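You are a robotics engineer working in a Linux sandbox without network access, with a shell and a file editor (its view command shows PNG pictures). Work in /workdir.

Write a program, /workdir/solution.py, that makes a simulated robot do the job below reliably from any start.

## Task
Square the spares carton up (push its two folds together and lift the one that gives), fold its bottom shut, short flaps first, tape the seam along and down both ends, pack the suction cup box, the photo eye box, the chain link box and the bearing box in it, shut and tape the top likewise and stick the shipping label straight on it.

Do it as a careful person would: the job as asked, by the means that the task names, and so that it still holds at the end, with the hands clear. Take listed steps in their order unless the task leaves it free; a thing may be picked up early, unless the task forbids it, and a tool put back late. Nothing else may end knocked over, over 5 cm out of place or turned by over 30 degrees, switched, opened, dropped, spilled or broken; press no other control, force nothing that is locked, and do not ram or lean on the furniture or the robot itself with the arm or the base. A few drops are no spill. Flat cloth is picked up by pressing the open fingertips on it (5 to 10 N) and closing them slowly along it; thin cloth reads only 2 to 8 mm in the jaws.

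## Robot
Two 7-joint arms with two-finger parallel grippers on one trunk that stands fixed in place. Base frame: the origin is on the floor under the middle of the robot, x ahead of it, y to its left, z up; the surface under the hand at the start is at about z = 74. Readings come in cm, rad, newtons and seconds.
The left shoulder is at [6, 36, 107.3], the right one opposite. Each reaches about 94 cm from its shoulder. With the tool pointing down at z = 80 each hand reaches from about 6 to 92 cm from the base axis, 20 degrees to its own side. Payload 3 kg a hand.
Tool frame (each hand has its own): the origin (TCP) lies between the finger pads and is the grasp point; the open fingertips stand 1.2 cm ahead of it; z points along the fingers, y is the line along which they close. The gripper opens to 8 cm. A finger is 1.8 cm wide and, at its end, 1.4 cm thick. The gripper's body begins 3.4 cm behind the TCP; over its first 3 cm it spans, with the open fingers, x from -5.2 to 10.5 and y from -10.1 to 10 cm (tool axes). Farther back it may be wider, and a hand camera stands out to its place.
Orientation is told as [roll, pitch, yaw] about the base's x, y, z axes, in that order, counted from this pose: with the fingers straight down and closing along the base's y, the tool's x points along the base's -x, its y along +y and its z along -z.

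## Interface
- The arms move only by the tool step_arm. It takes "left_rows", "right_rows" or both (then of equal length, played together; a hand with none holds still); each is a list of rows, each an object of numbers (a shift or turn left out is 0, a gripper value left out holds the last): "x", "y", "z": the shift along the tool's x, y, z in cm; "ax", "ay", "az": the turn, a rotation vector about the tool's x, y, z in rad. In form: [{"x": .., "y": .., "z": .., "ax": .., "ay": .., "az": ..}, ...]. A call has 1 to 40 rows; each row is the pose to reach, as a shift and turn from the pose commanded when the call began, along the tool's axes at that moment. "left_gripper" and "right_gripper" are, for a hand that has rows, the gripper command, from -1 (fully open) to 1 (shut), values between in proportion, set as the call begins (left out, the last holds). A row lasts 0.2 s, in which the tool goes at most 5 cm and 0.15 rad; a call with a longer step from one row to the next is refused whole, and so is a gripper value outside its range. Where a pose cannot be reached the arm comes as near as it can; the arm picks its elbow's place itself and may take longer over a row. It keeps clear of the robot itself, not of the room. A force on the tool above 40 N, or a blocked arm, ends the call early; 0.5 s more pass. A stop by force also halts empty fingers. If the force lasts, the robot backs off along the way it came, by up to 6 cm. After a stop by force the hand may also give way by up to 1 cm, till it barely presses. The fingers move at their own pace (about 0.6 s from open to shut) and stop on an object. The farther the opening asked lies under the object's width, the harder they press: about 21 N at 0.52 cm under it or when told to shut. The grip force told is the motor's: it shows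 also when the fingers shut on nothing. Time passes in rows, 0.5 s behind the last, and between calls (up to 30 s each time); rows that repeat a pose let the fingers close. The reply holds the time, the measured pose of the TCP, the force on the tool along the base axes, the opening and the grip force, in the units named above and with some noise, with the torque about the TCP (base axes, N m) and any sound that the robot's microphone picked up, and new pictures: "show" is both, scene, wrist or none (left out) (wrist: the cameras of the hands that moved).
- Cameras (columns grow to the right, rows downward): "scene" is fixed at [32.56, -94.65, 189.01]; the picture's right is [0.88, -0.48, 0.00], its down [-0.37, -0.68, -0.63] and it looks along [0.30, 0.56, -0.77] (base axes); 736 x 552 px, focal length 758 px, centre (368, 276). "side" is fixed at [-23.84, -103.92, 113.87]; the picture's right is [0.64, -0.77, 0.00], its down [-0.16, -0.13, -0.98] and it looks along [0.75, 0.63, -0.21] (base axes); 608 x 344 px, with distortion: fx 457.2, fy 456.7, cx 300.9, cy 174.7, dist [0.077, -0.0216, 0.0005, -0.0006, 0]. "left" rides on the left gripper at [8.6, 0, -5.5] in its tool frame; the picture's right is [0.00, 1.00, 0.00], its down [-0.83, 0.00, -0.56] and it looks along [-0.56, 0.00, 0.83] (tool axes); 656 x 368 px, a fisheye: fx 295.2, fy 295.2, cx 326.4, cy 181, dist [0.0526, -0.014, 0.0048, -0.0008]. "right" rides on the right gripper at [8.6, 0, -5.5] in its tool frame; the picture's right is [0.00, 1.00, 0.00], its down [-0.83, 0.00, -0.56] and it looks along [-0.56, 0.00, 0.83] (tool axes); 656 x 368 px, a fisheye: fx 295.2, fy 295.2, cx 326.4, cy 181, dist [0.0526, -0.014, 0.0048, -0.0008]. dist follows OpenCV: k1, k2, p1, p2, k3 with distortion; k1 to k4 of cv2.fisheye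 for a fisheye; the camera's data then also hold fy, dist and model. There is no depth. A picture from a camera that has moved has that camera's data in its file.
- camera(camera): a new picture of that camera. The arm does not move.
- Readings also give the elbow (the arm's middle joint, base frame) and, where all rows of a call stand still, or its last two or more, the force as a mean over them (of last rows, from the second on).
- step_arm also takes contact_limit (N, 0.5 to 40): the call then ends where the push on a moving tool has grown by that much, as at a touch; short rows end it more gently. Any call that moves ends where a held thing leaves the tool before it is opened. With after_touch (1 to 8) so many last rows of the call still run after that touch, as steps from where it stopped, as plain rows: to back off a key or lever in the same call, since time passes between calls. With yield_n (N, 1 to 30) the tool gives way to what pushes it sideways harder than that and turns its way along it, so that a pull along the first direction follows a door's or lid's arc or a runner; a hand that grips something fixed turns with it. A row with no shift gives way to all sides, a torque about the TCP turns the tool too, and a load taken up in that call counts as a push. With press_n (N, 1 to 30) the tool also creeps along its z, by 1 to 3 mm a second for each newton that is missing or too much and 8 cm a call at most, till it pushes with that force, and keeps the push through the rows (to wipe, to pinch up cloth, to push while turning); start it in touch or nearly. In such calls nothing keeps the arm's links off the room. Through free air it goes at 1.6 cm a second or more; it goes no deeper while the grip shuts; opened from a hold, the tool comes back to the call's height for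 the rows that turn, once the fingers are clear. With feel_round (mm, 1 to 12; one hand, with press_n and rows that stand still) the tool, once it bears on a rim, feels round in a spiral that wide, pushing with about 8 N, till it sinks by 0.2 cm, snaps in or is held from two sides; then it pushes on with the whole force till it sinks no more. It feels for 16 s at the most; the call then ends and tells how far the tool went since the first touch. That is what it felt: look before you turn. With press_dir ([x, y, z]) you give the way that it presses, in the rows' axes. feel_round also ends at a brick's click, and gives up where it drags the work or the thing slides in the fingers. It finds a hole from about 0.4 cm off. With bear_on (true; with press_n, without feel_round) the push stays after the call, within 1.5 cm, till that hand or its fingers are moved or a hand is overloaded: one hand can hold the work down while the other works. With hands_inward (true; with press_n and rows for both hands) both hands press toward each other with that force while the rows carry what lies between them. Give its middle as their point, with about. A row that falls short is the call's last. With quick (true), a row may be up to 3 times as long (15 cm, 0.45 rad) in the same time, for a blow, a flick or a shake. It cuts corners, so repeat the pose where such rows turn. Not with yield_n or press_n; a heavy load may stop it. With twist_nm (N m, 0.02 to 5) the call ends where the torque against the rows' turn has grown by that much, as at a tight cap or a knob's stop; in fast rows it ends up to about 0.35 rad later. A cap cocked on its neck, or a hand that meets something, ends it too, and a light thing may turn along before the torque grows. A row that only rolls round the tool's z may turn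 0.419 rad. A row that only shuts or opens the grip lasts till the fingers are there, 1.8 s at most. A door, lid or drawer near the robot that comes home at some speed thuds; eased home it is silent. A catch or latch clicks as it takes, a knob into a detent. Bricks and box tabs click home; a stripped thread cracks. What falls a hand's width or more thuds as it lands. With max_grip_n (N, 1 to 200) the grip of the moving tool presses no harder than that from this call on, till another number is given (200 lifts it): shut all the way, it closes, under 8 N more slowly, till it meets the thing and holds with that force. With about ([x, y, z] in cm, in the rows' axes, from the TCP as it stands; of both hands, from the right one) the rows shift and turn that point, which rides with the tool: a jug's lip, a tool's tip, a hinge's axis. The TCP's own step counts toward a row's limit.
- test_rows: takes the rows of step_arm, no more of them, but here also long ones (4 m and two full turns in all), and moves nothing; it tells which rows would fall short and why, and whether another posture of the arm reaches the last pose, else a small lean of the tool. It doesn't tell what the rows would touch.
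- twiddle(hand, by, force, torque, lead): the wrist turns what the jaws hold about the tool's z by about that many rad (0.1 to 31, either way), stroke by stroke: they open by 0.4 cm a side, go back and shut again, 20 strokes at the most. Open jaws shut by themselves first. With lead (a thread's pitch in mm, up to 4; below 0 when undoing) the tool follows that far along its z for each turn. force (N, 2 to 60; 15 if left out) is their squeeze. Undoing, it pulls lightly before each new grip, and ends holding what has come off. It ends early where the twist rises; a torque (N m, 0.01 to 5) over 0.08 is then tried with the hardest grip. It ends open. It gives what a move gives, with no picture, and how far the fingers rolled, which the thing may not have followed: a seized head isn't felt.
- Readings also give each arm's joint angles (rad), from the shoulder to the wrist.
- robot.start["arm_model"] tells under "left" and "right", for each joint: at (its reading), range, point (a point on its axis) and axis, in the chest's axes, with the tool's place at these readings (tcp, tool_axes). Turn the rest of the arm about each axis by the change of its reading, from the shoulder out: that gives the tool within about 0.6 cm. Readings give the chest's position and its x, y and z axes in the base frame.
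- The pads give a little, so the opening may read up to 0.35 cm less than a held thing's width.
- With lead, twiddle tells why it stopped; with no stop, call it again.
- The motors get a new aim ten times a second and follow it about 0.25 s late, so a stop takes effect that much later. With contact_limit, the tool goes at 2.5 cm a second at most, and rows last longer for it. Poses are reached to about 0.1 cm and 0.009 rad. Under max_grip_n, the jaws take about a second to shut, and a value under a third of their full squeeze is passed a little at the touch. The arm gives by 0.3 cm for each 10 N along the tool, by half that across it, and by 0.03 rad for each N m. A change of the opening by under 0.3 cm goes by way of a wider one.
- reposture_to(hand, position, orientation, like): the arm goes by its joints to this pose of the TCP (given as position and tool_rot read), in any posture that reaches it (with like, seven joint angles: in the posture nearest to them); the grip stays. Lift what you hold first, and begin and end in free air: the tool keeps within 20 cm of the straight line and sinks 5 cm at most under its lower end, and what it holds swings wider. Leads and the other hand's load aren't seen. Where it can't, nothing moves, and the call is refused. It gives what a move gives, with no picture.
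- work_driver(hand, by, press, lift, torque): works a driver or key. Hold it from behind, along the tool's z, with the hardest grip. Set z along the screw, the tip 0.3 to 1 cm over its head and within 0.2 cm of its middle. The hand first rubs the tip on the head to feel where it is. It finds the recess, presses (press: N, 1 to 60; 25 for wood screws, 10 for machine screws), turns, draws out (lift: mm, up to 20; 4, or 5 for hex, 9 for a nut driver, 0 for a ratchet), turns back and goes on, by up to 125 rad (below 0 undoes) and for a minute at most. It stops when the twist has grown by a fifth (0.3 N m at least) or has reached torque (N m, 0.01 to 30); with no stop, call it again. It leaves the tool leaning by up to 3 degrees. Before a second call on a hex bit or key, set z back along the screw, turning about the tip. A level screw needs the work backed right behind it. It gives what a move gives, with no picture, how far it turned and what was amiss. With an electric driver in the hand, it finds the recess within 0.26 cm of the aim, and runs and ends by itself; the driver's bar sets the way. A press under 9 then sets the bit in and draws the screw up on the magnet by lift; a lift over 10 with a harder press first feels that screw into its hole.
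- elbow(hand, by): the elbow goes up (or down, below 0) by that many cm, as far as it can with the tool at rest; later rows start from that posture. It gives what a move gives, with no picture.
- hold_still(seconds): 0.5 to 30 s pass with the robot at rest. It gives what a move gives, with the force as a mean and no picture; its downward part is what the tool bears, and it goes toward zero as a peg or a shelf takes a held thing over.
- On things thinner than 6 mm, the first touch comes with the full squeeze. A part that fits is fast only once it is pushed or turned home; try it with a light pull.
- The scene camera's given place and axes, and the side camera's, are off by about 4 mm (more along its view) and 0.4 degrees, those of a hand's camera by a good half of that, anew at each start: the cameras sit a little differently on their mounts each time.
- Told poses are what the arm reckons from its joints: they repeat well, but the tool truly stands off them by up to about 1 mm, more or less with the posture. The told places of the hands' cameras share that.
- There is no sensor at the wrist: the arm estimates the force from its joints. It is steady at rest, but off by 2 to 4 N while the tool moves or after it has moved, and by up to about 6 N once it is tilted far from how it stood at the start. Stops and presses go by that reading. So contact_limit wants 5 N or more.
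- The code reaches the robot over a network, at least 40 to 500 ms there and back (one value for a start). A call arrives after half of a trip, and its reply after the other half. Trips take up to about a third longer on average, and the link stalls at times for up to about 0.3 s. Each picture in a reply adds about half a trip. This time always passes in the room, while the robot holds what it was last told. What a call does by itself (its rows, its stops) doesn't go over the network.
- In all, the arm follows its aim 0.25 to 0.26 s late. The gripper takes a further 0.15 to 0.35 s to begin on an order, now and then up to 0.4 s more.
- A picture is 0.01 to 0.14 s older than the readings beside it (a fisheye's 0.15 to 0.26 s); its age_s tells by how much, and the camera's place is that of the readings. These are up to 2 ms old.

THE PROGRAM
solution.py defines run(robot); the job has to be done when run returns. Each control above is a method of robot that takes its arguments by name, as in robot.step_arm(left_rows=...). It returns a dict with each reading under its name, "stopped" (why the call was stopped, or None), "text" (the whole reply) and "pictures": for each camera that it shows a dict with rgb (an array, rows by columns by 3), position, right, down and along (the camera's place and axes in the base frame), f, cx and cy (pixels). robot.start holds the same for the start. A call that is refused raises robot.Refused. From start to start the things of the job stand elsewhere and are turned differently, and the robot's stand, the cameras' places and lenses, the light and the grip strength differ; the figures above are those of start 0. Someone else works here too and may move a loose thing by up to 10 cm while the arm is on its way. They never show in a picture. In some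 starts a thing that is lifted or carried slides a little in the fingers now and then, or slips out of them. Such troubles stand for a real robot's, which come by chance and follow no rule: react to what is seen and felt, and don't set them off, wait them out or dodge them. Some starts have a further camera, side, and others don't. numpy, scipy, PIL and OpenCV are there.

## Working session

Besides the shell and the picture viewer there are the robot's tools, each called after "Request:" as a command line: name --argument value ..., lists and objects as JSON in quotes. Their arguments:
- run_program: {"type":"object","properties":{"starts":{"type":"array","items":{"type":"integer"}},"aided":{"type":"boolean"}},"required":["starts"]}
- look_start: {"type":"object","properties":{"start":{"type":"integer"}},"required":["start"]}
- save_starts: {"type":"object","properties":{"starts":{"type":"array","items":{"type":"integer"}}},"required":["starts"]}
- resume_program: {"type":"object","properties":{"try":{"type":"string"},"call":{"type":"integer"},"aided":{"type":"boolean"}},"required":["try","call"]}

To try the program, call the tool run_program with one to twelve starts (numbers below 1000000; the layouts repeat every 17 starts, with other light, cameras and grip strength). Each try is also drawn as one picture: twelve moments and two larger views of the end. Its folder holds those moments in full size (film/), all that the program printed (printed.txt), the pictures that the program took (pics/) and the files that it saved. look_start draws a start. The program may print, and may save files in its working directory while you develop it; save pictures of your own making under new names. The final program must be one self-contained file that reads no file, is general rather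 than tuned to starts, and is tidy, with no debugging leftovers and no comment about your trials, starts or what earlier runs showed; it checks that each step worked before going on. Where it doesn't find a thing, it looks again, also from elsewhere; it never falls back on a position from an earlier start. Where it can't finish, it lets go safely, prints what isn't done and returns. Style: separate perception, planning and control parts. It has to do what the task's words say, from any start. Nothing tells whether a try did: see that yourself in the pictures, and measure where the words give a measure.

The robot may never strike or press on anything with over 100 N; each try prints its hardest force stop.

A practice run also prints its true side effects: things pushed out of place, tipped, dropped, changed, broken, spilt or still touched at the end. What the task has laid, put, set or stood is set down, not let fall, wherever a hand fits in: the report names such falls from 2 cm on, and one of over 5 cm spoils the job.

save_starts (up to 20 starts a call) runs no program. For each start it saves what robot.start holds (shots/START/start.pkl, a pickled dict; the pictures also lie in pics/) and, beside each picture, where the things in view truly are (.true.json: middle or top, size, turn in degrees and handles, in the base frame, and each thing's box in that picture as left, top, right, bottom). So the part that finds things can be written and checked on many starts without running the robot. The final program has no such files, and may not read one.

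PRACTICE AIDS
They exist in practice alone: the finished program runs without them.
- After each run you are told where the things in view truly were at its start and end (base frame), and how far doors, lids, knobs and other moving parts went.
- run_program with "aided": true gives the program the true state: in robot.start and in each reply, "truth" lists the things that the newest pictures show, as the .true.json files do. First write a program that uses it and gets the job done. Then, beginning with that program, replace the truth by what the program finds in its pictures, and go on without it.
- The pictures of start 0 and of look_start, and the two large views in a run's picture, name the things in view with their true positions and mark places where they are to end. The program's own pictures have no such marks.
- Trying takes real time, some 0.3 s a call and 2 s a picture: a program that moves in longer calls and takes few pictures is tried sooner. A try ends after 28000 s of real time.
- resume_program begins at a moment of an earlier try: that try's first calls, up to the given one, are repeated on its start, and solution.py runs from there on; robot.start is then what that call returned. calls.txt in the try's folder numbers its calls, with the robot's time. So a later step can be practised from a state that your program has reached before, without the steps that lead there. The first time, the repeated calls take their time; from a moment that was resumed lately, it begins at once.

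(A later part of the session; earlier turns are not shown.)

```bash
cd /workdir && cat src/7_places.py
```

```text
# ============================================= planning: where the work is done

def keyframes(routine):
    """Every few waypoints of a routine."""
    return [waypoint for step in routine for waypoint in step.waypoints[:-1:4] + step.waypoints[-1:]]


def path_of(hand, routine):
    return [waypoint.poses()[hand] for waypoint in keyframes(routine) if hand in waypoint.poses()]


def room_taken(waypoint):
    hands = [placed(hand_balls(WIDE_OPEN), pose) for pose in waypoint.poses().values()]
    return np.vstack(hands + ([balls_of(waypoint.load.blocks())] if waypoint.load is not None else []))


def choose_spot(world, wish, work, ahead=(-6, 2), aside=(-8, 8), turns=(0,), on_bench=7):
    """The spot nearest to the wish where the work has reach, room and the bench under it; else the best one."""
    fixtures = world.things(without=[world.carton, *world.boxes.values()])

    def margins(spot):
        yield (spot.pose.p[0] - world.front - on_bench) / 2
        waypoints = keyframes(work(spot))
        for waypoint in waypoints[::-1]:
            yield min(4 * (reach(hand, pose) - 0.35) for hand, pose in waypoint.poses().items())
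            yield clearance(room_taken(waypoint), fixtures) - 1.5

    changes = itertools.product(np.arange(ahead[0], ahead[1] + 1, 1), np.arange(aside[0], aside[1] + 1, 2), turns)
    best, best_margin = None, -np.inf
    for change in sorted(changes, key=lambda change: norm(np.multiply(change, (1, 1, 0.3)))):
        spot, worst = wish.moved(*change), 0.0
        for margin in margins(spot):
            worst = min(worst, margin)
            if worst <= best_margin:
                break
        else:
            best, best_margin = spot, worst
        if best_margin > -0.1:
            break
    return best


FLARED = (0.0, 0.0, -76.0, 0.0)
FOLDED = (48.0, 85.0, 48.0, 85.0)


class Layout:
    """Where the carton stands for each part of the job, and the room that the job needs just over the bench."""

    def __init__(self, world):
        self.world, self.room = world, np.empty((0, 4))
        self.opening = self.reserve(Carton.lying(64, -27.5, 0), opening, ahead=(-5, 2), on_bench=4)
        self.drag_turn = max((1.0, 0.5), key=self.room_to_drag)
        self.add(dragging(world.carton, self.opening, self.drag_turn))
        opened = Carton.lying(*self.opening.pose.p[:2], 0, skew=26)
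        self.standing = self.reserve(Carton.on_flaps(66, -18, 20, skew=26), lambda spot: standing_up(opened, spot))
        self.folding = self.reserve(Carton.on_flaps(65, -14, 58), lambda spot: (
            carrying_by_flaps(self.standing, spot, overbend=137) + folding_short_flaps(spot) + folding_long_flaps(spot)))
        self.taping = self.reserve(Carton.on_flaps(66, -16, 30), lambda spot: (
            carrying_by_ends(self.folding, spot) + holding_shut(replace(spot, flaps=FOLDED))))
        self.turned = self.reserve(Carton.on_bottom(66, -15, 5), lambda spot: turning_over(replace(self.taping, flaps=SHUT), spot))
        self.packing = self.reserve(Carton.on_bottom(65, -7, 57, flaps=FLARED), self.work_at_packing, turns=(-10, 0, 10))
        self.sealing = Carton.on_bottom(*self.taping.pose.p[:2], self.taping.pose.yaw)
        self.add(carrying_by_ends(replace(self.packing, flaps=FOLDED), self.sealing))

    def work_at_packing(self, spot):
        upright = replace(spot, flaps=OPEN)
        reaching_in = [stroke(*(Waypoint(left=spot.pose @ at(slot.hand_at, 0, z, hanging(180, slot.lean))) for z in (0, 18)))
                       for slot in SLOTS.values()]
        return carrying_by_flaps(self.turned, upright) + flaring(upright) + reaching_in + folding_long_flaps(spot)

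    def room_to_drag(self, turn_by):
        fixtures = self.world.things(without=[self.world.carton, *self.world.boxes.values()])
        way = dragging(self.world.carton, self.opening, turn_by)[3].waypoints
        return min(clearance(balls_of(waypoint.load.blocks()), fixtures) for waypoint in way)

    def reserve(self, wish, work, **freedom):
        spot = choose_spot(self.world, wish, work, **freedom)
        self.add(work(spot))
        return spot

    def add(self, routine):
        balls = np.vstack([room_taken(waypoint) for waypoint in keyframes(routine)])
        self.room = np.vstack([self.room, balls[balls[:, 2] - balls[:, 3] < BENCH_Z + 6]])


class Slot(NamedTuple):
    """The boxes go into the carton as two stacks between the short flaps, where the floor is even."""
    side: int           # 1 at the back wall, -1 at the front wall
    length: float       # room across the seam
    hand_at: float      # place of the TCP across the seam
    lean: float


SLOTS = {SUCTION_CUPS: Slot(1, 9.2, -0.1, 10), PHOTO_EYE: Slot(1, 9.2, 0.3, 6),
         CHAIN_LINKS: Slot(-1, 5.3, -4.3, 23), BEARINGS: Slot(-1, 5.3, -4.3, 14)}
FLOOR = -LONG_CREASE + BOARD
WIDEST_GRASP = 7.2
FAR_LIMIT = 90.0        # what stands behind the things of the job is not known


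def sides_of(box):
    """Turns of the hand about a box, with the box's length and width as the hand then has it."""
    length, width = box.size[:2]
    turns = ((0, length, width), (180, length, width), (90, width, length), (270, width, length))
    return [turn for turn in turns if turn[2] <= WIDEST_GRASP]


def packing_grasps(box, slot):
    for turn, length, width in sides_of(box):
        if length <= slot.length:
            middle = slot.side * (HALF_WIDTH - length / 2)
            offset = np.clip(middle - slot.hand_at, 1.1 - length / 2, length / 2 - 1.1)
            yield LEFT, at(0, 0, box.size[2] / 2 - 0.1, rz(turn)) @ at(offset, 0, 0, hanging(0, slot.lean)), width


def shifting_grasps(box):
    for depth, lean, hand, (turn, length, width) in itertools.product((0.8, 0.1), (0, 20, -20, 45), HANDS, sides_of(box)):
        for offset in (0, 1.4 - length / 2, length / 2 - 1.4):
            yield hand, at(0, 0, box.size[2] / 2 - depth, rz(turn)) @ at(offset, 0, 0, hanging(0, lean)), width


def palm_is_free(poses, box, obstacles):
    """Whether the hand's body clears the bench, the box, the other things and whatever stands behind them."""
    x, _, z, radius = (palm := np.vstack([placed(PALM, pose) for pose in poses])).T
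    return ((x + radius - (z - BENCH_Z) / 4).max() < max(FAR_LIMIT, box.pose.p[0] + 2) and (z - radius).min() > BENCH_Z + 0.8
            and clearance(palm, obstacles + box.blocks()) >= 0.9)


def usable_grasps(box, options, obstacles):
    """Those that are in reach and free, with how much room they leave, in the order of the options."""
    for hand, tool, width in options:
        pose = box.pose @ tool
        poses = [pose, pose.raised(3), pose @ at(z=-7), pose.raised(8), pose @ at(z=-12)]
        if palm_is_free(poses, box, obstacles):
            room, gap = max((min(clearance(placed(hand_balls(gap), pose), obstacles), (gap - width) / 2), gap)
                            for gap in np.minimum(width + np.array([1.0, 1.6, 2.6]), WIDE_OPEN))
            if room >= 0.4 and min(reach(hand, pose), reach(hand, pose.raised(11)), reach(hand, poses[-1])) >= 0.3:
                yield room, Grasp(hand, tool, width, gap)


def packing_grasp(world, carton, spare, box):
    """The roomiest grasp with which the left hand can take a box to the carton, or None."""
    gone = [world.boxes.get(other) for other in SPARES[:SPARES.index(spare) + 1]]
    obstacles = world.things(without=[world.carton, *gone]) + carton.blocks()
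    options = [option for option in packing_grasps(box, SLOTS[spare])
               if -172 < wrapped(azimuth_of(box.pose @ option[1]) - carton.pose.yaw - 180) < 20]
    return max(usable_grasps(box, options, obstacles), key=lambda found: round(found[0], 1), default=(0, None))[1]


def azimuth_of(tool):
    return np.degrees(np.arctan2(tool.R[1, 0], tool.R[0, 0]))


def well_placed(world, layout, spare, box, to_spare=0.0):
    """Whether a box is out of the way and can be packed from where it lies."""
    return (clearance(layout.room, box.blocks()) >= 1.0 + to_spare
            and packing_grasp(world, layout.packing, spare, replace(box, pose=box.pose.moved(to_spare, -to_spare))) is not None
            and packing_grasp(world, layout.packing, spare, box) is not None)


def is_free(world, spare, place, room):
    balls = balls_of(place.blocks())
    return (balls[:, 0].min() > world.front + 1 and balls[:, 1].max() < world.left - 1
            and clearance(balls, world.things(without=[world.boxes[spare]])) >= room)


def free_places(world, spare, y_range):
    """Places for a box, the most out of the way first."""
    box = world.boxes[spare]
    turns = [turn for turn in wrapped(np.arange(0, 360, 90) - box.pose.yaw) if abs(turn) < 120]
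    grid = itertools.product(np.arange(world.front + 4, 84, 1.5), np.arange(*y_range, 1.5), turns)
    for x, y, turn in sorted(grid, key=lambda spot: abs(spot[2]) / 90 - 0.3 * spot[0] - spot[1]):
        place = Box(at(x, y, box.pose.p[2], rz(turn) @ box.pose.R), box.size)
        if is_free(world, spare, place, 2.0):
            yield place


def shifting_plan(world, layout, spare):
    """A grasp and a better place for a box, or None. What only the right hand reaches is first brought near."""
    box = world.boxes[spare]
    obstacles = world.things(without=[box])
    grasps = [grasp for _, grasp in sorted(usable_grasps(box, shifting_grasps(box), obstacles),
                                           key=lambda found: -min(found[0], 0.8))]
    settled = [other for other in world.boxes if other != spare and well_placed(world, layout, other, world.boxes[other])]

    def good(place):
        after = replace(world, boxes={**world.boxes, spare: place})
        return well_placed(after, layout, spare, place, 1.0) and all(well_placed(after, layout, other, after.boxes[other])
                                                                     for other in settled)

    def near(place):
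        return any(usable_grasps(place, packing_grasps(place, SLOTS[spare]), obstacles))

    by_left = [grasp for grasp in grasps if grasp.hand == LEFT]
    places = filter(good, free_places(world, spare, (4, 32))) if by_left else filter(near, free_places(world, spare, (-10, 10)))
    for place in places if grasps else ():
        for grasp in (by_left or grasps)[:12]:
            tools = [box.pose.toward(place.pose, share).raised(8) @ grasp.tool for share in np.linspace(0, 1, 7)]
            if any(usable_grasps(place, [grasp[:3]], obstacles)) and best_posture(grasp.hand, tools)[1] > 0.1:
                return grasp, place
    return None


def sliding_plan(world, spare):
    """A routine that draws a box to where it can be grasped; None if there is none, or no need."""
    box = world.boxes[spare]
    obstacles = world.things(without=[box])
    room = min(0.8, clearance(balls_of(box.blocks()), obstacles) - 0.2)

    def graspable(place):
        return any(found[0] > 0.75 for found in usable_grasps(place, shifting_grasps(box), obstacles))

    def tools():
        leans = ((0, 0), (20, 0), (0, 15), (0, -15), (20, 15), (20, -15), (35, 0), (48, 0))
        for (outward, sideways), hand, azimuth in itertools.product(leans, HANDS, range(90, 450, 30)):
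            x, y, _ = box.pose.p - MIRROR[hand] @ SHOULDER
            yield hand, rz(np.degrees(np.arctan2(y, x))) @ ry(-outward) @ rx(sideways) @ hanging(azimuth)

    for distance, heading in () if graspable(box) else itertools.product((5, 8, 11, 14), (180, 150, 210, 120, 240, 90, 270, 45)):
        way = [replace(box, pose=box.pose.moved(*distance * share * rz(heading)[:2, 0])) for share in shares(distance / 2)]
        if all(is_free(world, spare, place, room) for place in way) and graspable(way[-2]):
            for hand, axes in tools():
                routine = sliding_box(hand, axes, box, way[-1])
                path = path_of(hand, routine)
                if palm_is_free(path, box, obstacles) and best_posture(hand, path)[1] > 0.2:
                    return routine
    return None


def carrying_height(world, spare, grasp, place):
    """The lowest level at which a box passes over everything on its way."""
    box = world.boxes[spare]
    for height in BENCH_Z + np.array([2.5, 5.5, 9.5, 20.0]):
        way = setting_box(box, grasp, [place], height)[0].waypoints
        if clearance(np.vstack([room_taken(waypoint) for waypoint in way]), world.things(without=[box])) > 1.5:
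            break
    return height


def descent_into(carton, packed, box, grasp, slot):
    """Places of a box on its way down into the carton: off the wall, at the wall, and as low as the hand goes."""
    axes = hanging(180, slot.lean) @ grasp.tool.R.T
    half = np.abs(axes) @ box.size / 2
    bounds = [(other.pose.p, np.abs(other.pose.R) @ other.size / 2) for other in packed]
    walls = replace(carton, pose=at()).blocks()
    for side in (slot.side, -slot.side):
        across = side * (HALF_WIDTH - 0.1 - half[0])
        under = [middle[2] + size[2] for middle, size in bounds
                 if (np.abs(middle[:2] - (across, 0)) < size[:2] + half[:2] - 0.2).all()]
        rest = max([FLOOR] + under) + half[2]
        clear = [z for z in rest + np.arange(0.15, 4.0, 0.1)
                 if clearance(placed(PALM, at(across, 0, z, axes) @ grasp.tool), walls[:2] + walls[6:8]) > 0.15]
        if clear and rest + half[2] < SHORT_CREASE:
            over = max([clear[0]] + [middle[2] + size[2] + half[2] + 0.5 for middle, size in bounds])
            return [Box(carton.pose @ at(x, 0, z, axes), box.size)
                    for x, z in ((across - 0.8 * side, over), (across, over), (across, clear[0]))]
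    raise Trouble("no room is left in the carton")


# ====================================================== planning: ways of the arms

REST = {LEFT: at(48, 42, 114, hanging(150)), RIGHT: at(54, -56, 110, hanging(200))}
BACKDROP = Block(at(FAR_LIMIT + 22, 0, BENCH_Z + 20), (20, 100, 20))


def viewpoint(target, azimuth, distance, slant):
    """The tool whose camera sees the target above its fingers, from that side and slant."""
    axes = hanging(azimuth, 24 - slant)
    eye = target + distance * (rz(azimuth) @ ry(slant) @ UP)
    return Pose(eye - axes @ CAMERA.p, axes)


def reachable_view(hand, target, azimuth, distance, slant, obstacles):
    for turn, farther in itertools.product((0, 25, -25, 50, -50, 90, -90), (0, 10, 20)):
        for pose in (viewpoint(target, azimuth + turn, distance + farther, slant + more) for more in (0, 15)):
            if reach(hand, pose) > 0.35 and clearance(placed(hand_balls(WIDE_OPEN), pose), obstacles + [BACKDROP]) > 3:
                return pose
    return None


def distance_between(balls, others):
    return (norm(balls[:, None, :3] - others[:, :3]) - balls[:, 3:] - others[:, 3]).min()


def in_the_way(balls, routine):
    wrists = [[*pose.to_base((0, 0, -12)), 14] for waypoint in keyframes(routine) for pose in waypoint.poses().values()]
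    return distance_between(balls, np.array(wrists)) < 6


def arm_balls(hand, joints, carried):
    tool, links = forward(hand, joints)
    return np.vstack([links, placed(carried, tool)])


def joint_ways(hand, start, goal, carried, obstacles, other_arm):
    """Lists of postures by which an arm gets to the goal without touching anything, the shortest first."""
    def room(joints):
        balls = arm_balls(hand, joints, carried)
        return np.array([clearance(balls, [block]) for block in obstacles + [BACKDROP]] + [distance_between(balls, other_arm) - 2])

    def lifted(joints, up):
        tool = forward(hand, joints)[0]
        found = nearest_posture(hand, drawn_in(hand, tool.raised(up), up / 3), joints)
        return joints if found is None else found

    @cache
    def free(first, second):
        steps = shares(np.abs(stops[second] - stops[first]).max() / 0.05)
        return all((room(mix(stops[first], stops[second], share)) >= needed).all() for share in np.r_[steps[3::7], steps])

    needed, middle = np.minimum(2.5, np.minimum(room(start), room(goal)) - 0.3), mix(start, goal, 0.5)
    vias = [lifted(joints, up) for joints in (start, middle, goal) for up in (10, 20)] + [best_posture(hand, [REST[hand]])[0]]
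    vias += list(np.clip(np.random.default_rng(0).normal(lifted(middle, 15), 0.4, (60, 7)), JOINT_MIN + 0.3, JOINT_MAX - 0.3))
    stops = np.array([goal, start] + [via for via in vias if (room(via) >= needed).all()])
    lengths = norm(stops[:, None] - stops) + 0.1
    while (toward_goal := dijkstra(lengths.T, indices=0, return_predecessors=True)[1])[1] >= 0:
        way = [1]
        while way[-1]:
            way.append(toward_goal[way[-1]])
        blocked = next((leg for leg in zip(way, way[1:]) if not free(*sorted(leg))), None)
        if blocked is None:
            yield stops[way]
        lengths[blocked or tuple(way[:2])] = np.inf


# ================================================ planning: what to do next

def is_at(carton, spot, within=3.0):
    return norm((carton.pose.p - spot.pose.p)[:2]) < within and abs(wrapped(carton.pose.yaw - spot.pose.yaw)) < 2.5 * within


def to_draw_near(carton, layout):
    """The next routine for the carton as it is, and the carton as it should then be; None when that is done."""
    if is_at(carton, layout.opening, 3.0 if carton.skew < 18 else 5.0):
        return None
    return dragging(carton, layout.opening, layout.drag_turn), layout.opening


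def to_square(carton, layout):
    if carton.lies:
        if move := to_draw_near(carton, layout):
            return move
        if carton.skew < 18:
            return opening(carton), Carton.lying(*carton.pose.p[:2] + (0, 1.2), carton.pose.yaw, 26)
        spot = replace(layout.standing, skew=carton.skew)
        return standing_up(carton, spot), spot
    if abs(carton.skew - 90) > 6:
        return carrying_by_flaps(carton, layout.folding, 137 if carton.skew < 90 else 70), layout.folding
    return None


def to_shut(carton, folding, taping):
    back, left, front, right = carton.flaps
    if min(back, front) < 25:
        if max(carton.flaps) < 25 and not is_at(carton, folding):
            return carrying_by_flaps(carton, folding), folding
        if min(left, right) < 56:
            return folding_short_flaps(carton), replace(carton, flaps=(back, 68.0, front, 68.0))
        return folding_long_flaps(carton), replace(carton, flaps=FOLDED)
    if not is_at(carton, taping, 2.0):
        return carrying_by_ends(carton, taping), replace(taping, flaps=carton.flaps)
    return None


def to_receive(carton, layout):
    if carton.flaps == SHUT:
        if not is_at(carton, layout.taping, 4.0):
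            return carrying_by_ends(carton, layout.taping), replace(layout.taping, flaps=SHUT)
        return turning_over(carton, layout.turned), layout.turned
    if not is_at(carton, layout.packing, 2.0):
        return carrying_by_flaps(carton, layout.packing, splay=20), replace(layout.packing, flaps=carton.flaps)
    if carton.flaps[FRONT_FLAP] > -68:
        return flaring(carton), carton.with_flap(FRONT_FLAP, FLARED[FRONT_FLAP])
    return None


def label_hand(label):
    return max(HANDS, key=lambda hand: min(0.4, *(reach(hand, pose) for pose in path_of(hand, taking_label(hand, label)))))
```

```bash
cd /workdir && cat src/8_control.py src/9_job.py
```

```text
# ===================================================================== control

class Arms:
    """Moves the arms, and keeps track of the poses that they were last told."""

    ROW_TIME, ROW_TURN, MOST_ROWS = 0.2, 7.0, 40
    GIVE = np.array([0.015, 0.015, 0.03])   # cm for each newton, along the tool's axes

    def __init__(self, robot):
        self.robot = robot
        self.readings = robot.hold_still(seconds=0.5)
        self.aims = {hand: self.pose(hand) for hand in HANDS}
        self.mountings = {hand: at() for hand in HANDS}     # of the cameras, from their told places
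        self.loads = dict.fromkeys(HANDS)                   # balls in the tool's frame
        self.sounds = ""

    def pose(self, hand):
        turn = Rotation.from_euler("xyz", self.readings[f"{hand}_tool_rot"]).as_matrix()
        return Pose(np.array(self.readings[f"{hand}_position"], float), turn @ hanging(180))

    def joints(self, hand):
        return np.array(self.readings[f"{hand}_joint angles"])

    def gap(self, hand):
        return self.readings[f"{hand}_finger_gap"]

    def force(self, hand):
        return np.array(self.readings.get(f"{hand}_mean force", self.readings[f"{hand}_force"]))

    def carried(self, hand):
        balls = hand_balls(self.gap(hand))
        return balls if self.loads[hand] is None else np.vstack([balls, self.loads[hand]])

    def balls(self, hand):
        return arm_balls(hand, self.joints(hand), self.carried(hand))

    def pictures(self, hands):
        self.readings = self.robot.hold_still(seconds=0.5)
        bare = {hand: arm_balls(hand, self.joints(hand), hand_balls(self.gap(hand))) for hand in HANDS}
        return [Picture(self.robot.camera(camera=hand)["pictures"][hand], hand, self.mountings[hand], self.gap(hand), bare[OTHER[hand]])
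                for hand in hands]

    def play(self, step):
        """Plays a stroke; raises Trouble where it is cut short."""
        paths = {hand: [self.aims[hand]] for hand in step.waypoints[0].poses()}
        for waypoint in step.waypoints:
            legs = {hand: (paths[hand][-1], goal) for hand, goal in waypoint.poses().items()}
            rows = max(max(start.distance(goal) / (step.speed * self.ROW_TIME), start.angle(goal) / self.ROW_TURN)
                       for start, goal in legs.values())
            for hand, (start, goal) in legs.items():
                paths[hand] += [start.toward(goal, share) for share in shares(rows)]
        paths = {hand: path[1:] + path[-1:] * round(step.dwell / self.ROW_TIME) for hand, path in paths.items()}
        for first in range(0, max(map(len, paths.values())), self.MOST_ROWS):
            self.send({hand: path[first:first + self.MOST_ROWS] for hand, path in paths.items()}, step)
        for hand, path in paths.items():
            if step.holds is not None and not max(step.holds - 0.5, step.holds / 2) <= self.gap(hand) <= step.holds + 0.4:
                raise Trouble(f"the {hand} hand does not hold what it should")
            if step.press is not None and self.pose(hand).distance(path[-1]) > 1.8:
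                raise Trouble(f"the {hand} hand did not meet what it was to press on")

    def send(self, paths, step):
        orders = {} if step.limit is None else {"contact_limit": step.limit}
        for hand, path in paths.items():
            aim = self.aims[hand]
            pressed = np.zeros(3) if step.press is None else unit(step.press) @ aim.R
            rows = [np.r_[pose.p - pressed * (pose.p @ pressed), Rotation.from_matrix(pose.R).as_rotvec()]
                    for pose in (aim.inverse() @ pose for pose in path)]
            orders[f"{hand}_rows"] = [dict(zip(("x", "y", "z", "ax", "ay", "az"), row.tolist())) for row in rows]
            if step.gap is not None:
                orders[f"{hand}_gripper"] = float(1 - 2 * step.gap / WIDE_OPEN)
            if step.press is not None:
                orders.update(press_n=float(norm(step.press)), press_dir=pressed.tolist())
        self.readings = self.robot.step_arm(**orders)
        self.sounds += str(self.readings.get("heard", ""))
        stopped = self.readings["stopped"] or next((key for key in self.readings if "out of reach" in key), None)
        for hand, path in paths.items():
            self.aims[hand] = self.likely_aim(hand, path[-1]) if stopped or step.press is not None else path[-1]
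        if stopped:
            raise Trouble(stopped)

    def likely_aim(self, hand, asked):
        """After a stop or a press, the robot aims where it stands but for what it gives under the push."""
        pose = self.pose(hand)
        return Pose(pose.to_base(-self.GIVE * (self.force(hand) @ pose.R)), asked.R if pose.angle(asked) < 1.5 else pose.R)

    def feel(self, waypoints, direction, push):
        """Goes through the right hand's waypoints till it is pushed that hard; gives the number of the last one."""
        for number, waypoint in enumerate(waypoints):
            self.play(stroke(waypoint, speed=3, dwell=0.4))
            if number < 2:
                free = self.force(RIGHT)
            elif (self.force(RIGHT) - free) @ direction >= push:
                return number
        raise Trouble("nothing is felt where the carton should be")

    def travel(self, hand, pose, posture, obstacles):
        """Takes an arm by its joints to a pose; tells whether it found a way."""
        if self.aims[hand].distance(pose) < 3 and np.abs(self.joints(hand) - posture).max() < 0.35:
            self.play(stroke(Waypoint(**{hand: pose})))
            return True
        if distance_between(arm_balls(hand, posture, self.carried(hand)), self.balls(OTHER[hand])) < 1:
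            return False
        for refusals in range(3):
            ways = joint_ways(hand, self.joints(hand), posture, self.carried(hand), obstacles, self.balls(OTHER[hand]))
            way = next(itertools.islice(ways, refusals, None), None)
            if way is None:
                return False
            stops = [mix(first, second, share) for first, second in zip(way, way[1:])
                     for share in shares(np.abs(second - first).max() / 0.9)]
            try:
                for joints in stops[:-1]:
                    self.reposture(hand, forward(hand, joints)[0], joints)
                self.reposture(hand, pose, posture)
                return True
            except self.robot.Refused:
                continue
        return False

    def reposture(self, hand, pose, joints):
        turn = Rotation.from_matrix(pose.R @ hanging(180)).as_euler("xyz")
        self.readings = self.robot.reposture_to(hand=hand, position=pose.p.tolist(), orientation=turn.tolist(),
                                                like=joints.tolist())
        self.aims[hand] = self.likely_aim(hand, pose) if self.readings["stopped"] else pose
        if self.readings["stopped"]:
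            raise Trouble(self.readings["stopped"])

    def lower_elbow(self, hand, by):
        self.readings = self.robot.elbow(hand=hand, by=-by)


# ===================================================================== the job

TRIES = 4
SURVEY = {LEFT: [((72, 12), 180), ((70, 8), 235), ((70, 8), 100)],          # places on the bench, and from which side
          RIGHT: [((78, -56), 180), ((72, -30), 180), ((72, -30), 270), ((72, -30), 110)]}
TAPING_POSTURE = np.array([-1.1, 1.5, 1.5, 1.35, -0.5, 0.9, -3.4])          # elbow out: one sweep does the whole seam


class Job:
    def __init__(self, robot):
        self.arms = Arms(robot)
        self.world = self.layout = None

    def steps(self):
        return [("finding the things", self.survey),
                ("clearing room for the carton", self.clear_room),
                ("squaring the carton up", lambda: self.work(lambda carton: to_square(carton, self.layout))),
                ("folding the bottom", lambda: self.work(lambda carton: to_shut(carton, self.layout.folding, self.layout.taping))),
                ("taping the bottom", self.tape),
                ("turning the carton over", lambda: self.work(lambda carton: to_receive(carton, self.layout))),
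                *((f"packing the {spare.name}", lambda spare=spare: self.pack(spare)) for spare in SPARES),
                ("folding the top", lambda: self.work(lambda carton: to_shut(carton, self.layout.packing, self.layout.sealing))),
                ("taping the top", self.tape),
                ("sticking the label on", self.stick_label)]

    # ------------------------------------------------------------------ moving

    def obstacles(self):
        return self.world.obstacles() if self.world else [Block(at(100, 0, BENCH_Z), (50, 100, 12))]

    def go(self, paths, postures=None):
        """Takes hands to the starts of their paths, in postures that suit them."""
        goals = {hand: (path[0], best_posture(hand, path)[0] if postures is None else postures[hand])
                 for hand, path in paths.items()}
        if any(posture is None for _, posture in goals.values()):
            raise Trouble("the work is out of reach")
        for making_way in (None, None, *HANDS):
            if making_way is not None and OTHER[making_way] in goals:
                self.arms.travel(making_way, REST[making_way], best_posture(making_way, [REST[making_way]])[0], self.obstacles())
            waiting = [hand for hand in goals if self.arms.aims[hand] is not goals[hand][0]]
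            if all([self.arms.travel(hand, *goals[hand], self.obstacles()) for hand in sorted(waiting, key=lambda hand: hand == making_way)]):
                return
        raise Trouble("there is no free way for the arms")

    def rest(self, *hands):
        self.go({hand: [REST[hand]] for hand in hands})

    def go_to_start(self, routine):
        hands = routine[0].waypoints[0].poses()
        idle = [hand for hand in HANDS if hand not in hands and self.arms.loads[hand] is None]
        if idle and in_the_way(self.arms.balls(idle[0]), routine):
            self.rest(*idle)
        self.go({hand: path_of(hand, routine) for hand in hands})
        self.arms.play(routine[0])

    def perform(self, routine):
        for step in routine:
            self.arms.play(step)

    def close_in(self, plan, look):
        """Goes to the start of a routine and looks from there, till the thing is where it was planned for."""
        routine = plan()
        for _ in range(TRIES):
            self.go_to_start(routine)
            look(self.arms.pictures(routine[0].waypoints[0].poses()))
            routine = plan()
            if all(self.arms.aims[hand].distance(pose) < 2 and self.arms.aims[hand].angle(pose) < 10
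                   for hand, pose in routine[0].waypoints[0].poses().items()):
                return routine
        raise Trouble("the thing does not stay in its place")

    def let_go(self):
        """Opens the hands a little and lifts them off the work."""
        for hand in HANDS:
            self.arms.loads[hand] = None
            with suppress(Trouble):
                self.arms.play(stroke(Waypoint(**{hand: self.arms.aims[hand]}), gap=min(WIDE_OPEN, self.arms.gap(hand) + 1.5), dwell=0.6))
        for hand in HANDS:
            aim = self.arms.aims[hand]
            with suppress(Trouble):
                self.arms.play(stroke(Waypoint(**{hand: (aim @ at(z=-3)).raised(np.clip(104 - aim.p[2], 0, 20))})))

    # ----------------------------------------------------------------- looking

    def view(self, target, azimuths, distance=42, slant=30):
        """Pictures of a point, by hand from these sides."""
        poses = {hand: reachable_view(hand, target, azimuth, distance, slant, self.obstacles()) for hand, azimuth in azimuths.items()}
        poses = {hand: [pose] for hand, pose in poses.items() if pose is not None}
        self.go(poses)
        return self.arms.pictures(poses)

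    def view_bench(self, count=None):
        pictures = []
        for hand, views in SURVEY.items():
            for place, azimuth in views[:count]:
                pictures += self.view(np.r_[place, BENCH_Z], {hand: azimuth}, 48, 20)
            self.rest(hand)
        return pictures

    def search(self, find, pictures=()):
        """What `find` sees in these pictures or, failing that, from other places."""
        found = find(pictures) if pictures else None
        for count in (2, None):
            if found is None:
                found = find(self.view_bench(count))
        if found is None:
            raise Trouble("a thing is not to be seen")
        return found

    def survey(self):
        pictures = self.view_bench()
        self.arms.mountings = calibrate(pictures)
        self.world = self.search(find_world, pictures)
        self.layout = Layout(self.world)

    def look_at_carton(self, *guesses):
        guess = guesses[0]
        pictures = self.view(guess.pose.p, {LEFT: guess.pose.yaw + 115, RIGHT: guess.pose.yaw - 115}, slant=35)
        self.world.carton = self.search(lambda pictures: find_carton(pictures, guesses), pictures)
        return pictures

    def confirm_carton(self, pictures):
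        seen = track_carton(pictures, self.world.carton)
        if seen is None:
            self.look_at_carton(self.world.carton)
        else:
            self.world.carton = seen

    def look_at_box(self, spare, pictures=()):
        self.world.boxes[spare] = self.search(lambda pictures: find_box(pictures, spare), pictures)

    def look_at_gun(self, pictures=()):
        self.world.gun = self.search(find_gun, pictures)

    def look_at_label(self, pictures=()):
        self.world.label = self.search(find_label, pictures)

    # ------------------------------------------------------------------ carton

    def work(self, next_move):
        """Does what the carton needs next and looks at it again, till it needs nothing more."""
        def plan():
            move = next_move(self.world.carton)
            if move is None:
                raise Trouble("the carton has changed")
            return move[0]

        for _ in range(2 * TRIES + 1):
            if next_move(self.world.carton) is None:
                return
            result = self.world.carton
            try:
                routine = self.close_in(plan, self.confirm_carton)
                result = next_move(self.world.carton)[1]
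                self.perform(routine)
            except Trouble as trouble:
                self.note(trouble)
                self.let_go()
            before, self.world.carton = self.world.carton, result
            self.look_at_carton(result, before)
        raise Trouble("the carton does not come out as it should")

    # ------------------------------------------------------------------- boxes

    def clear_room(self):
        """Boxes that the flat carton hems in get their turn once it has been drawn near."""
        self.arrange_boxes()
        self.work(lambda carton: to_draw_near(carton, self.layout))
        self.arrange_boxes()

    def arrange_boxes(self):
        boxes = self.world.boxes
        for _ in range(TRIES * len(SPARES)):
            misplaced = [spare for spare in boxes if not well_placed(self.world, self.layout, spare, boxes[spare])]
            misplaced.sort(key=lambda spare: -boxes[spare].pose.p[1])
            if not any(map(self.shift, misplaced)) and not any(map(self.slide, misplaced)):
                return

    def take(self, spare, grasp, onward):
        """Picks a box up; gives None where it was found to have been moved."""
        planned = self.world.boxes[spare]
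        self.go_to_start(taking_box(planned, grasp) + onward)
        self.look_at_box(spare, self.arms.pictures([grasp.hand]))
        box = self.world.boxes[spare] = self.world.boxes[spare].turned_like(planned)
        if box.pose.distance(planned.pose) > 1.2 or box.pose.angle(planned.pose) > 10:
            return None
        self.go_to_start(taking_box(box, grasp) + onward)
        self.perform(taking_box(box, grasp))
        return box

    def shift(self, spare):
        """Moves a box to a better place; tells whether there was a way to try."""
        plan = shifting_plan(self.world, self.layout, spare)
        if plan is None:
            return False
        grasp, place = plan
        height = carrying_height(self.world, spare, grasp, place)
        try:
            box = self.take(spare, grasp, setting_box(self.world.boxes[spare], grasp, [place], height))
            if box is None:
                return True
            self.perform(setting_box(box, grasp, [replace(place, pose=place.pose.raised(0.15))], height))
            self.arms.play(stroke(grasp.on(place, 12, held=False)))
        except Trouble as trouble:
            self.note(trouble)
            self.let_go()
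        self.look_at_box(spare, self.arms.pictures([grasp.hand]))
        return True

    def slide(self, spare):
        """Draws a box to where it can be grasped; tells whether there was a way to try."""
        routine, planned = sliding_plan(self.world, spare), self.world.boxes[spare]
        if routine is None:
            return False
        hands = routine[0].waypoints[0].poses()
        try:
            self.go_to_start(routine)
            self.look_at_box(spare, self.arms.pictures(hands))
            if self.world.boxes[spare].pose.distance(planned.pose) > 0.8:
                return True
            self.perform(routine)
        except Trouble as trouble:
            self.note(trouble)
            self.let_go()
        self.look_at_box(spare, self.arms.pictures(hands))
        return True

    def pack(self, spare):
        for _ in range(2 * TRIES):
            self.work(lambda carton: to_receive(carton, self.layout))
            grasp = packing_grasp(self.world, self.world.carton, spare, self.world.boxes[spare])
            if grasp is None and not self.shift(spare) and not self.slide(spare):
                break
            if grasp is not None and self.put_in(spare, grasp):
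                return
        raise Trouble("the box does not get into the carton")

    def put_in(self, spare, grasp):
        world, height = self.world, BENCH_Z + 2 * LID + FLAP + 2

        def setting():
            descent = descent_into(world.carton, world.packed.values(), world.boxes[spare], grasp, SLOTS[spare])
            return setting_box(world.boxes[spare], grasp, descent, height)

        try:
            if self.take(spare, grasp, setting()) is None:
                return False
            self.arms.play(setting()[0])
            pictures = self.arms.pictures([LEFT])
            world.carton = track_carton(pictures, world.carton) or world.carton
            self.perform(setting()[1:])
        except Trouble as trouble:
            self.note(trouble)
            self.let_go()
        pictures = self.view(world.carton.pose.p, {LEFT: world.carton.pose.yaw + 180}, 36, 8)
        self.confirm_carton(pictures)
        inside = find_packed(pictures, world.carton, spare)
        if inside is None:
            self.look_at_box(spare)
            return False
        world.packed[spare] = inside
        del world.boxes[spare]
        return True

    # -------------------------------------------------------------------- tape

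    def tape(self):
        for _ in range(TRIES):
            try:
                self.perform(self.close_in(lambda: taking_gun(self.world.gun), self.look_at_gun))
                self.use_gun()
            except Trouble as trouble:
                self.note(trouble)
                self.let_go()
            pictures = self.look_at_carton(replace(self.world.carton, flaps=SHUT), self.world.carton)
            if is_taped(pictures, self.world.carton):
                self.world.carton = replace(self.world.carton, flaps=SHUT)
                return
        raise Trouble("the tape does not cover the seam and both its ends")

    def use_gun(self):
        world, arms = self.world, self.arms
        home, world.gun, held = world.gun, None, GUN_HELD
        arms.loads[RIGHT] = balls_of(Gun(held.inverse()).blocks())
        ready = roller_at(world.carton, held, -18, 4, -45).right
        self.go({RIGHT: [ready]}, {RIGHT: nearest_posture(RIGHT, ready, TAPING_POSTURE)})
        held = find_held_gun(self.view((ready @ held.inverse()).p, {LEFT: 170}, 38, 60), arms.aims[RIGHT], held)
        self.perform(self.close_in(lambda: holding_shut(world.carton), self.confirm_carton))
        world.carton = replace(world.carton, flaps=SHUT)
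        self.run_tape(world.carton, held)
        routine = returning_gun(home, held)
        self.go_to_start(routine)
        self.perform(routine)
        arms.loads[RIGHT], world.gun = None, home

    def run_tape(self, carton, held):
        """One strip: up the right end, along the seam and down the left end, the left hand holding the carton."""
        arms, (_, along, up) = self.arms, carton.pose.R.T

        def roll(*stations, speed=3.0):
            nonlocal station
            waypoints = []
            for goal in np.array(stations):
                count = max(norm((goal - station)[:2]) / (speed * Arms.ROW_TIME), abs(goal - station)[2] / 4)
                waypoints += [roller_at(carton, held, *mix(station, goal, share)) for share in shares(count)]
                station = goal
            arms.play(stroke(*waypoints, speed=20, holds=2 * Gun.HANDLE.half[1]))

        def press(deepest, count, direction, push):
            nonlocal station
            stations = np.linspace(station, deepest, count)
            station = stations[arms.feel([roller_at(carton, held, *each) for each in stations], direction, push)]
            return station

        station = np.array([-18.0, 4, -45])
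        roll((-13.6, -4.2, -58))
        wall = press((-10.6, -3.8, -58), 13, -along, 4.8)[0]
        roll((wall, 1.1, -58), (wall - 1.3, -0.7, -58), speed=1.5)
        roll((wall - 1.1, 1.6, -30), (-10.2, 2.1, 7))
        top = press((-10.2, 0.3, 7), 13, up, 8)[1]
        roll((-4, top, 7), speed=2)
        arms.play(stroke(on_seam(carton, 5, 25, 10), speed=8))
        self.rest(LEFT)
        arms.lower_elbow(RIGHT, 20)
        roll((10.8, top, 7), (10.8, top + 0.7, 9), (12.9, top + 0.6, 70), (13.4, -0.6, 85))
        self.go({LEFT: [on_seam(carton, 0, 15, up).left for up in (12, 0)]})
        arms.play(stroke(on_seam(carton, 0, 15, -0.7), speed=7))
        wall = press((11.4, -0.6, 85), 14, along, 7)[0]
        roll((wall, -4.7, 85), (wall + 0.6, -4.7, 85), speed=1.5)
        arms.play(stroke(on_seam(carton, 0, 15, 12)))
        self.rest(LEFT)
        roll((17, -4.5, 60), (17, 15, 20), speed=4)

    # ------------------------------------------------------------------- label

    def stick_label(self):
        world, hand = self.world, label_hand(self.world.label)
        self.perform(self.close_in(lambda: taking_label(hand, world.label), self.look_at_label))
        self.arms.loads[hand] = ball_row((0, 0, 3), (0, 0, 7), 5.0, 2)
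        self.go_to_start(laying_label(hand, world.carton))
        self.view(label_place(world.carton).p, {OTHER[hand]: world.carton.pose.yaw + (-90 if hand == LEFT else 90)}, 40, 25)
        self.arms.pictures([hand])
        self.perform(laying_label(hand, world.carton))
        self.arms.loads[hand] = None
        self.rest(LEFT)
        routine = dabbing_label(label_place(world.carton))
        self.go_to_start(routine)
        self.arms.pictures([RIGHT])
        self.perform(routine)
        self.look_at_carton(world.carton)

    def note(self, trouble):
        print(f"Trying again: {trouble}")


def run(robot):
    job = Job(robot)
    steps = job.steps()
    for number, (_, step) in enumerate(steps):
        try:
            step()
        except (Trouble, robot.Refused) as trouble:
            job.let_go()
            print(f"Stopped: {trouble}. Not done: {', '.join(name for name, _ in steps[number:])}.")
            break
    with suppress(Trouble):
        job.rest(*HANDS)
```

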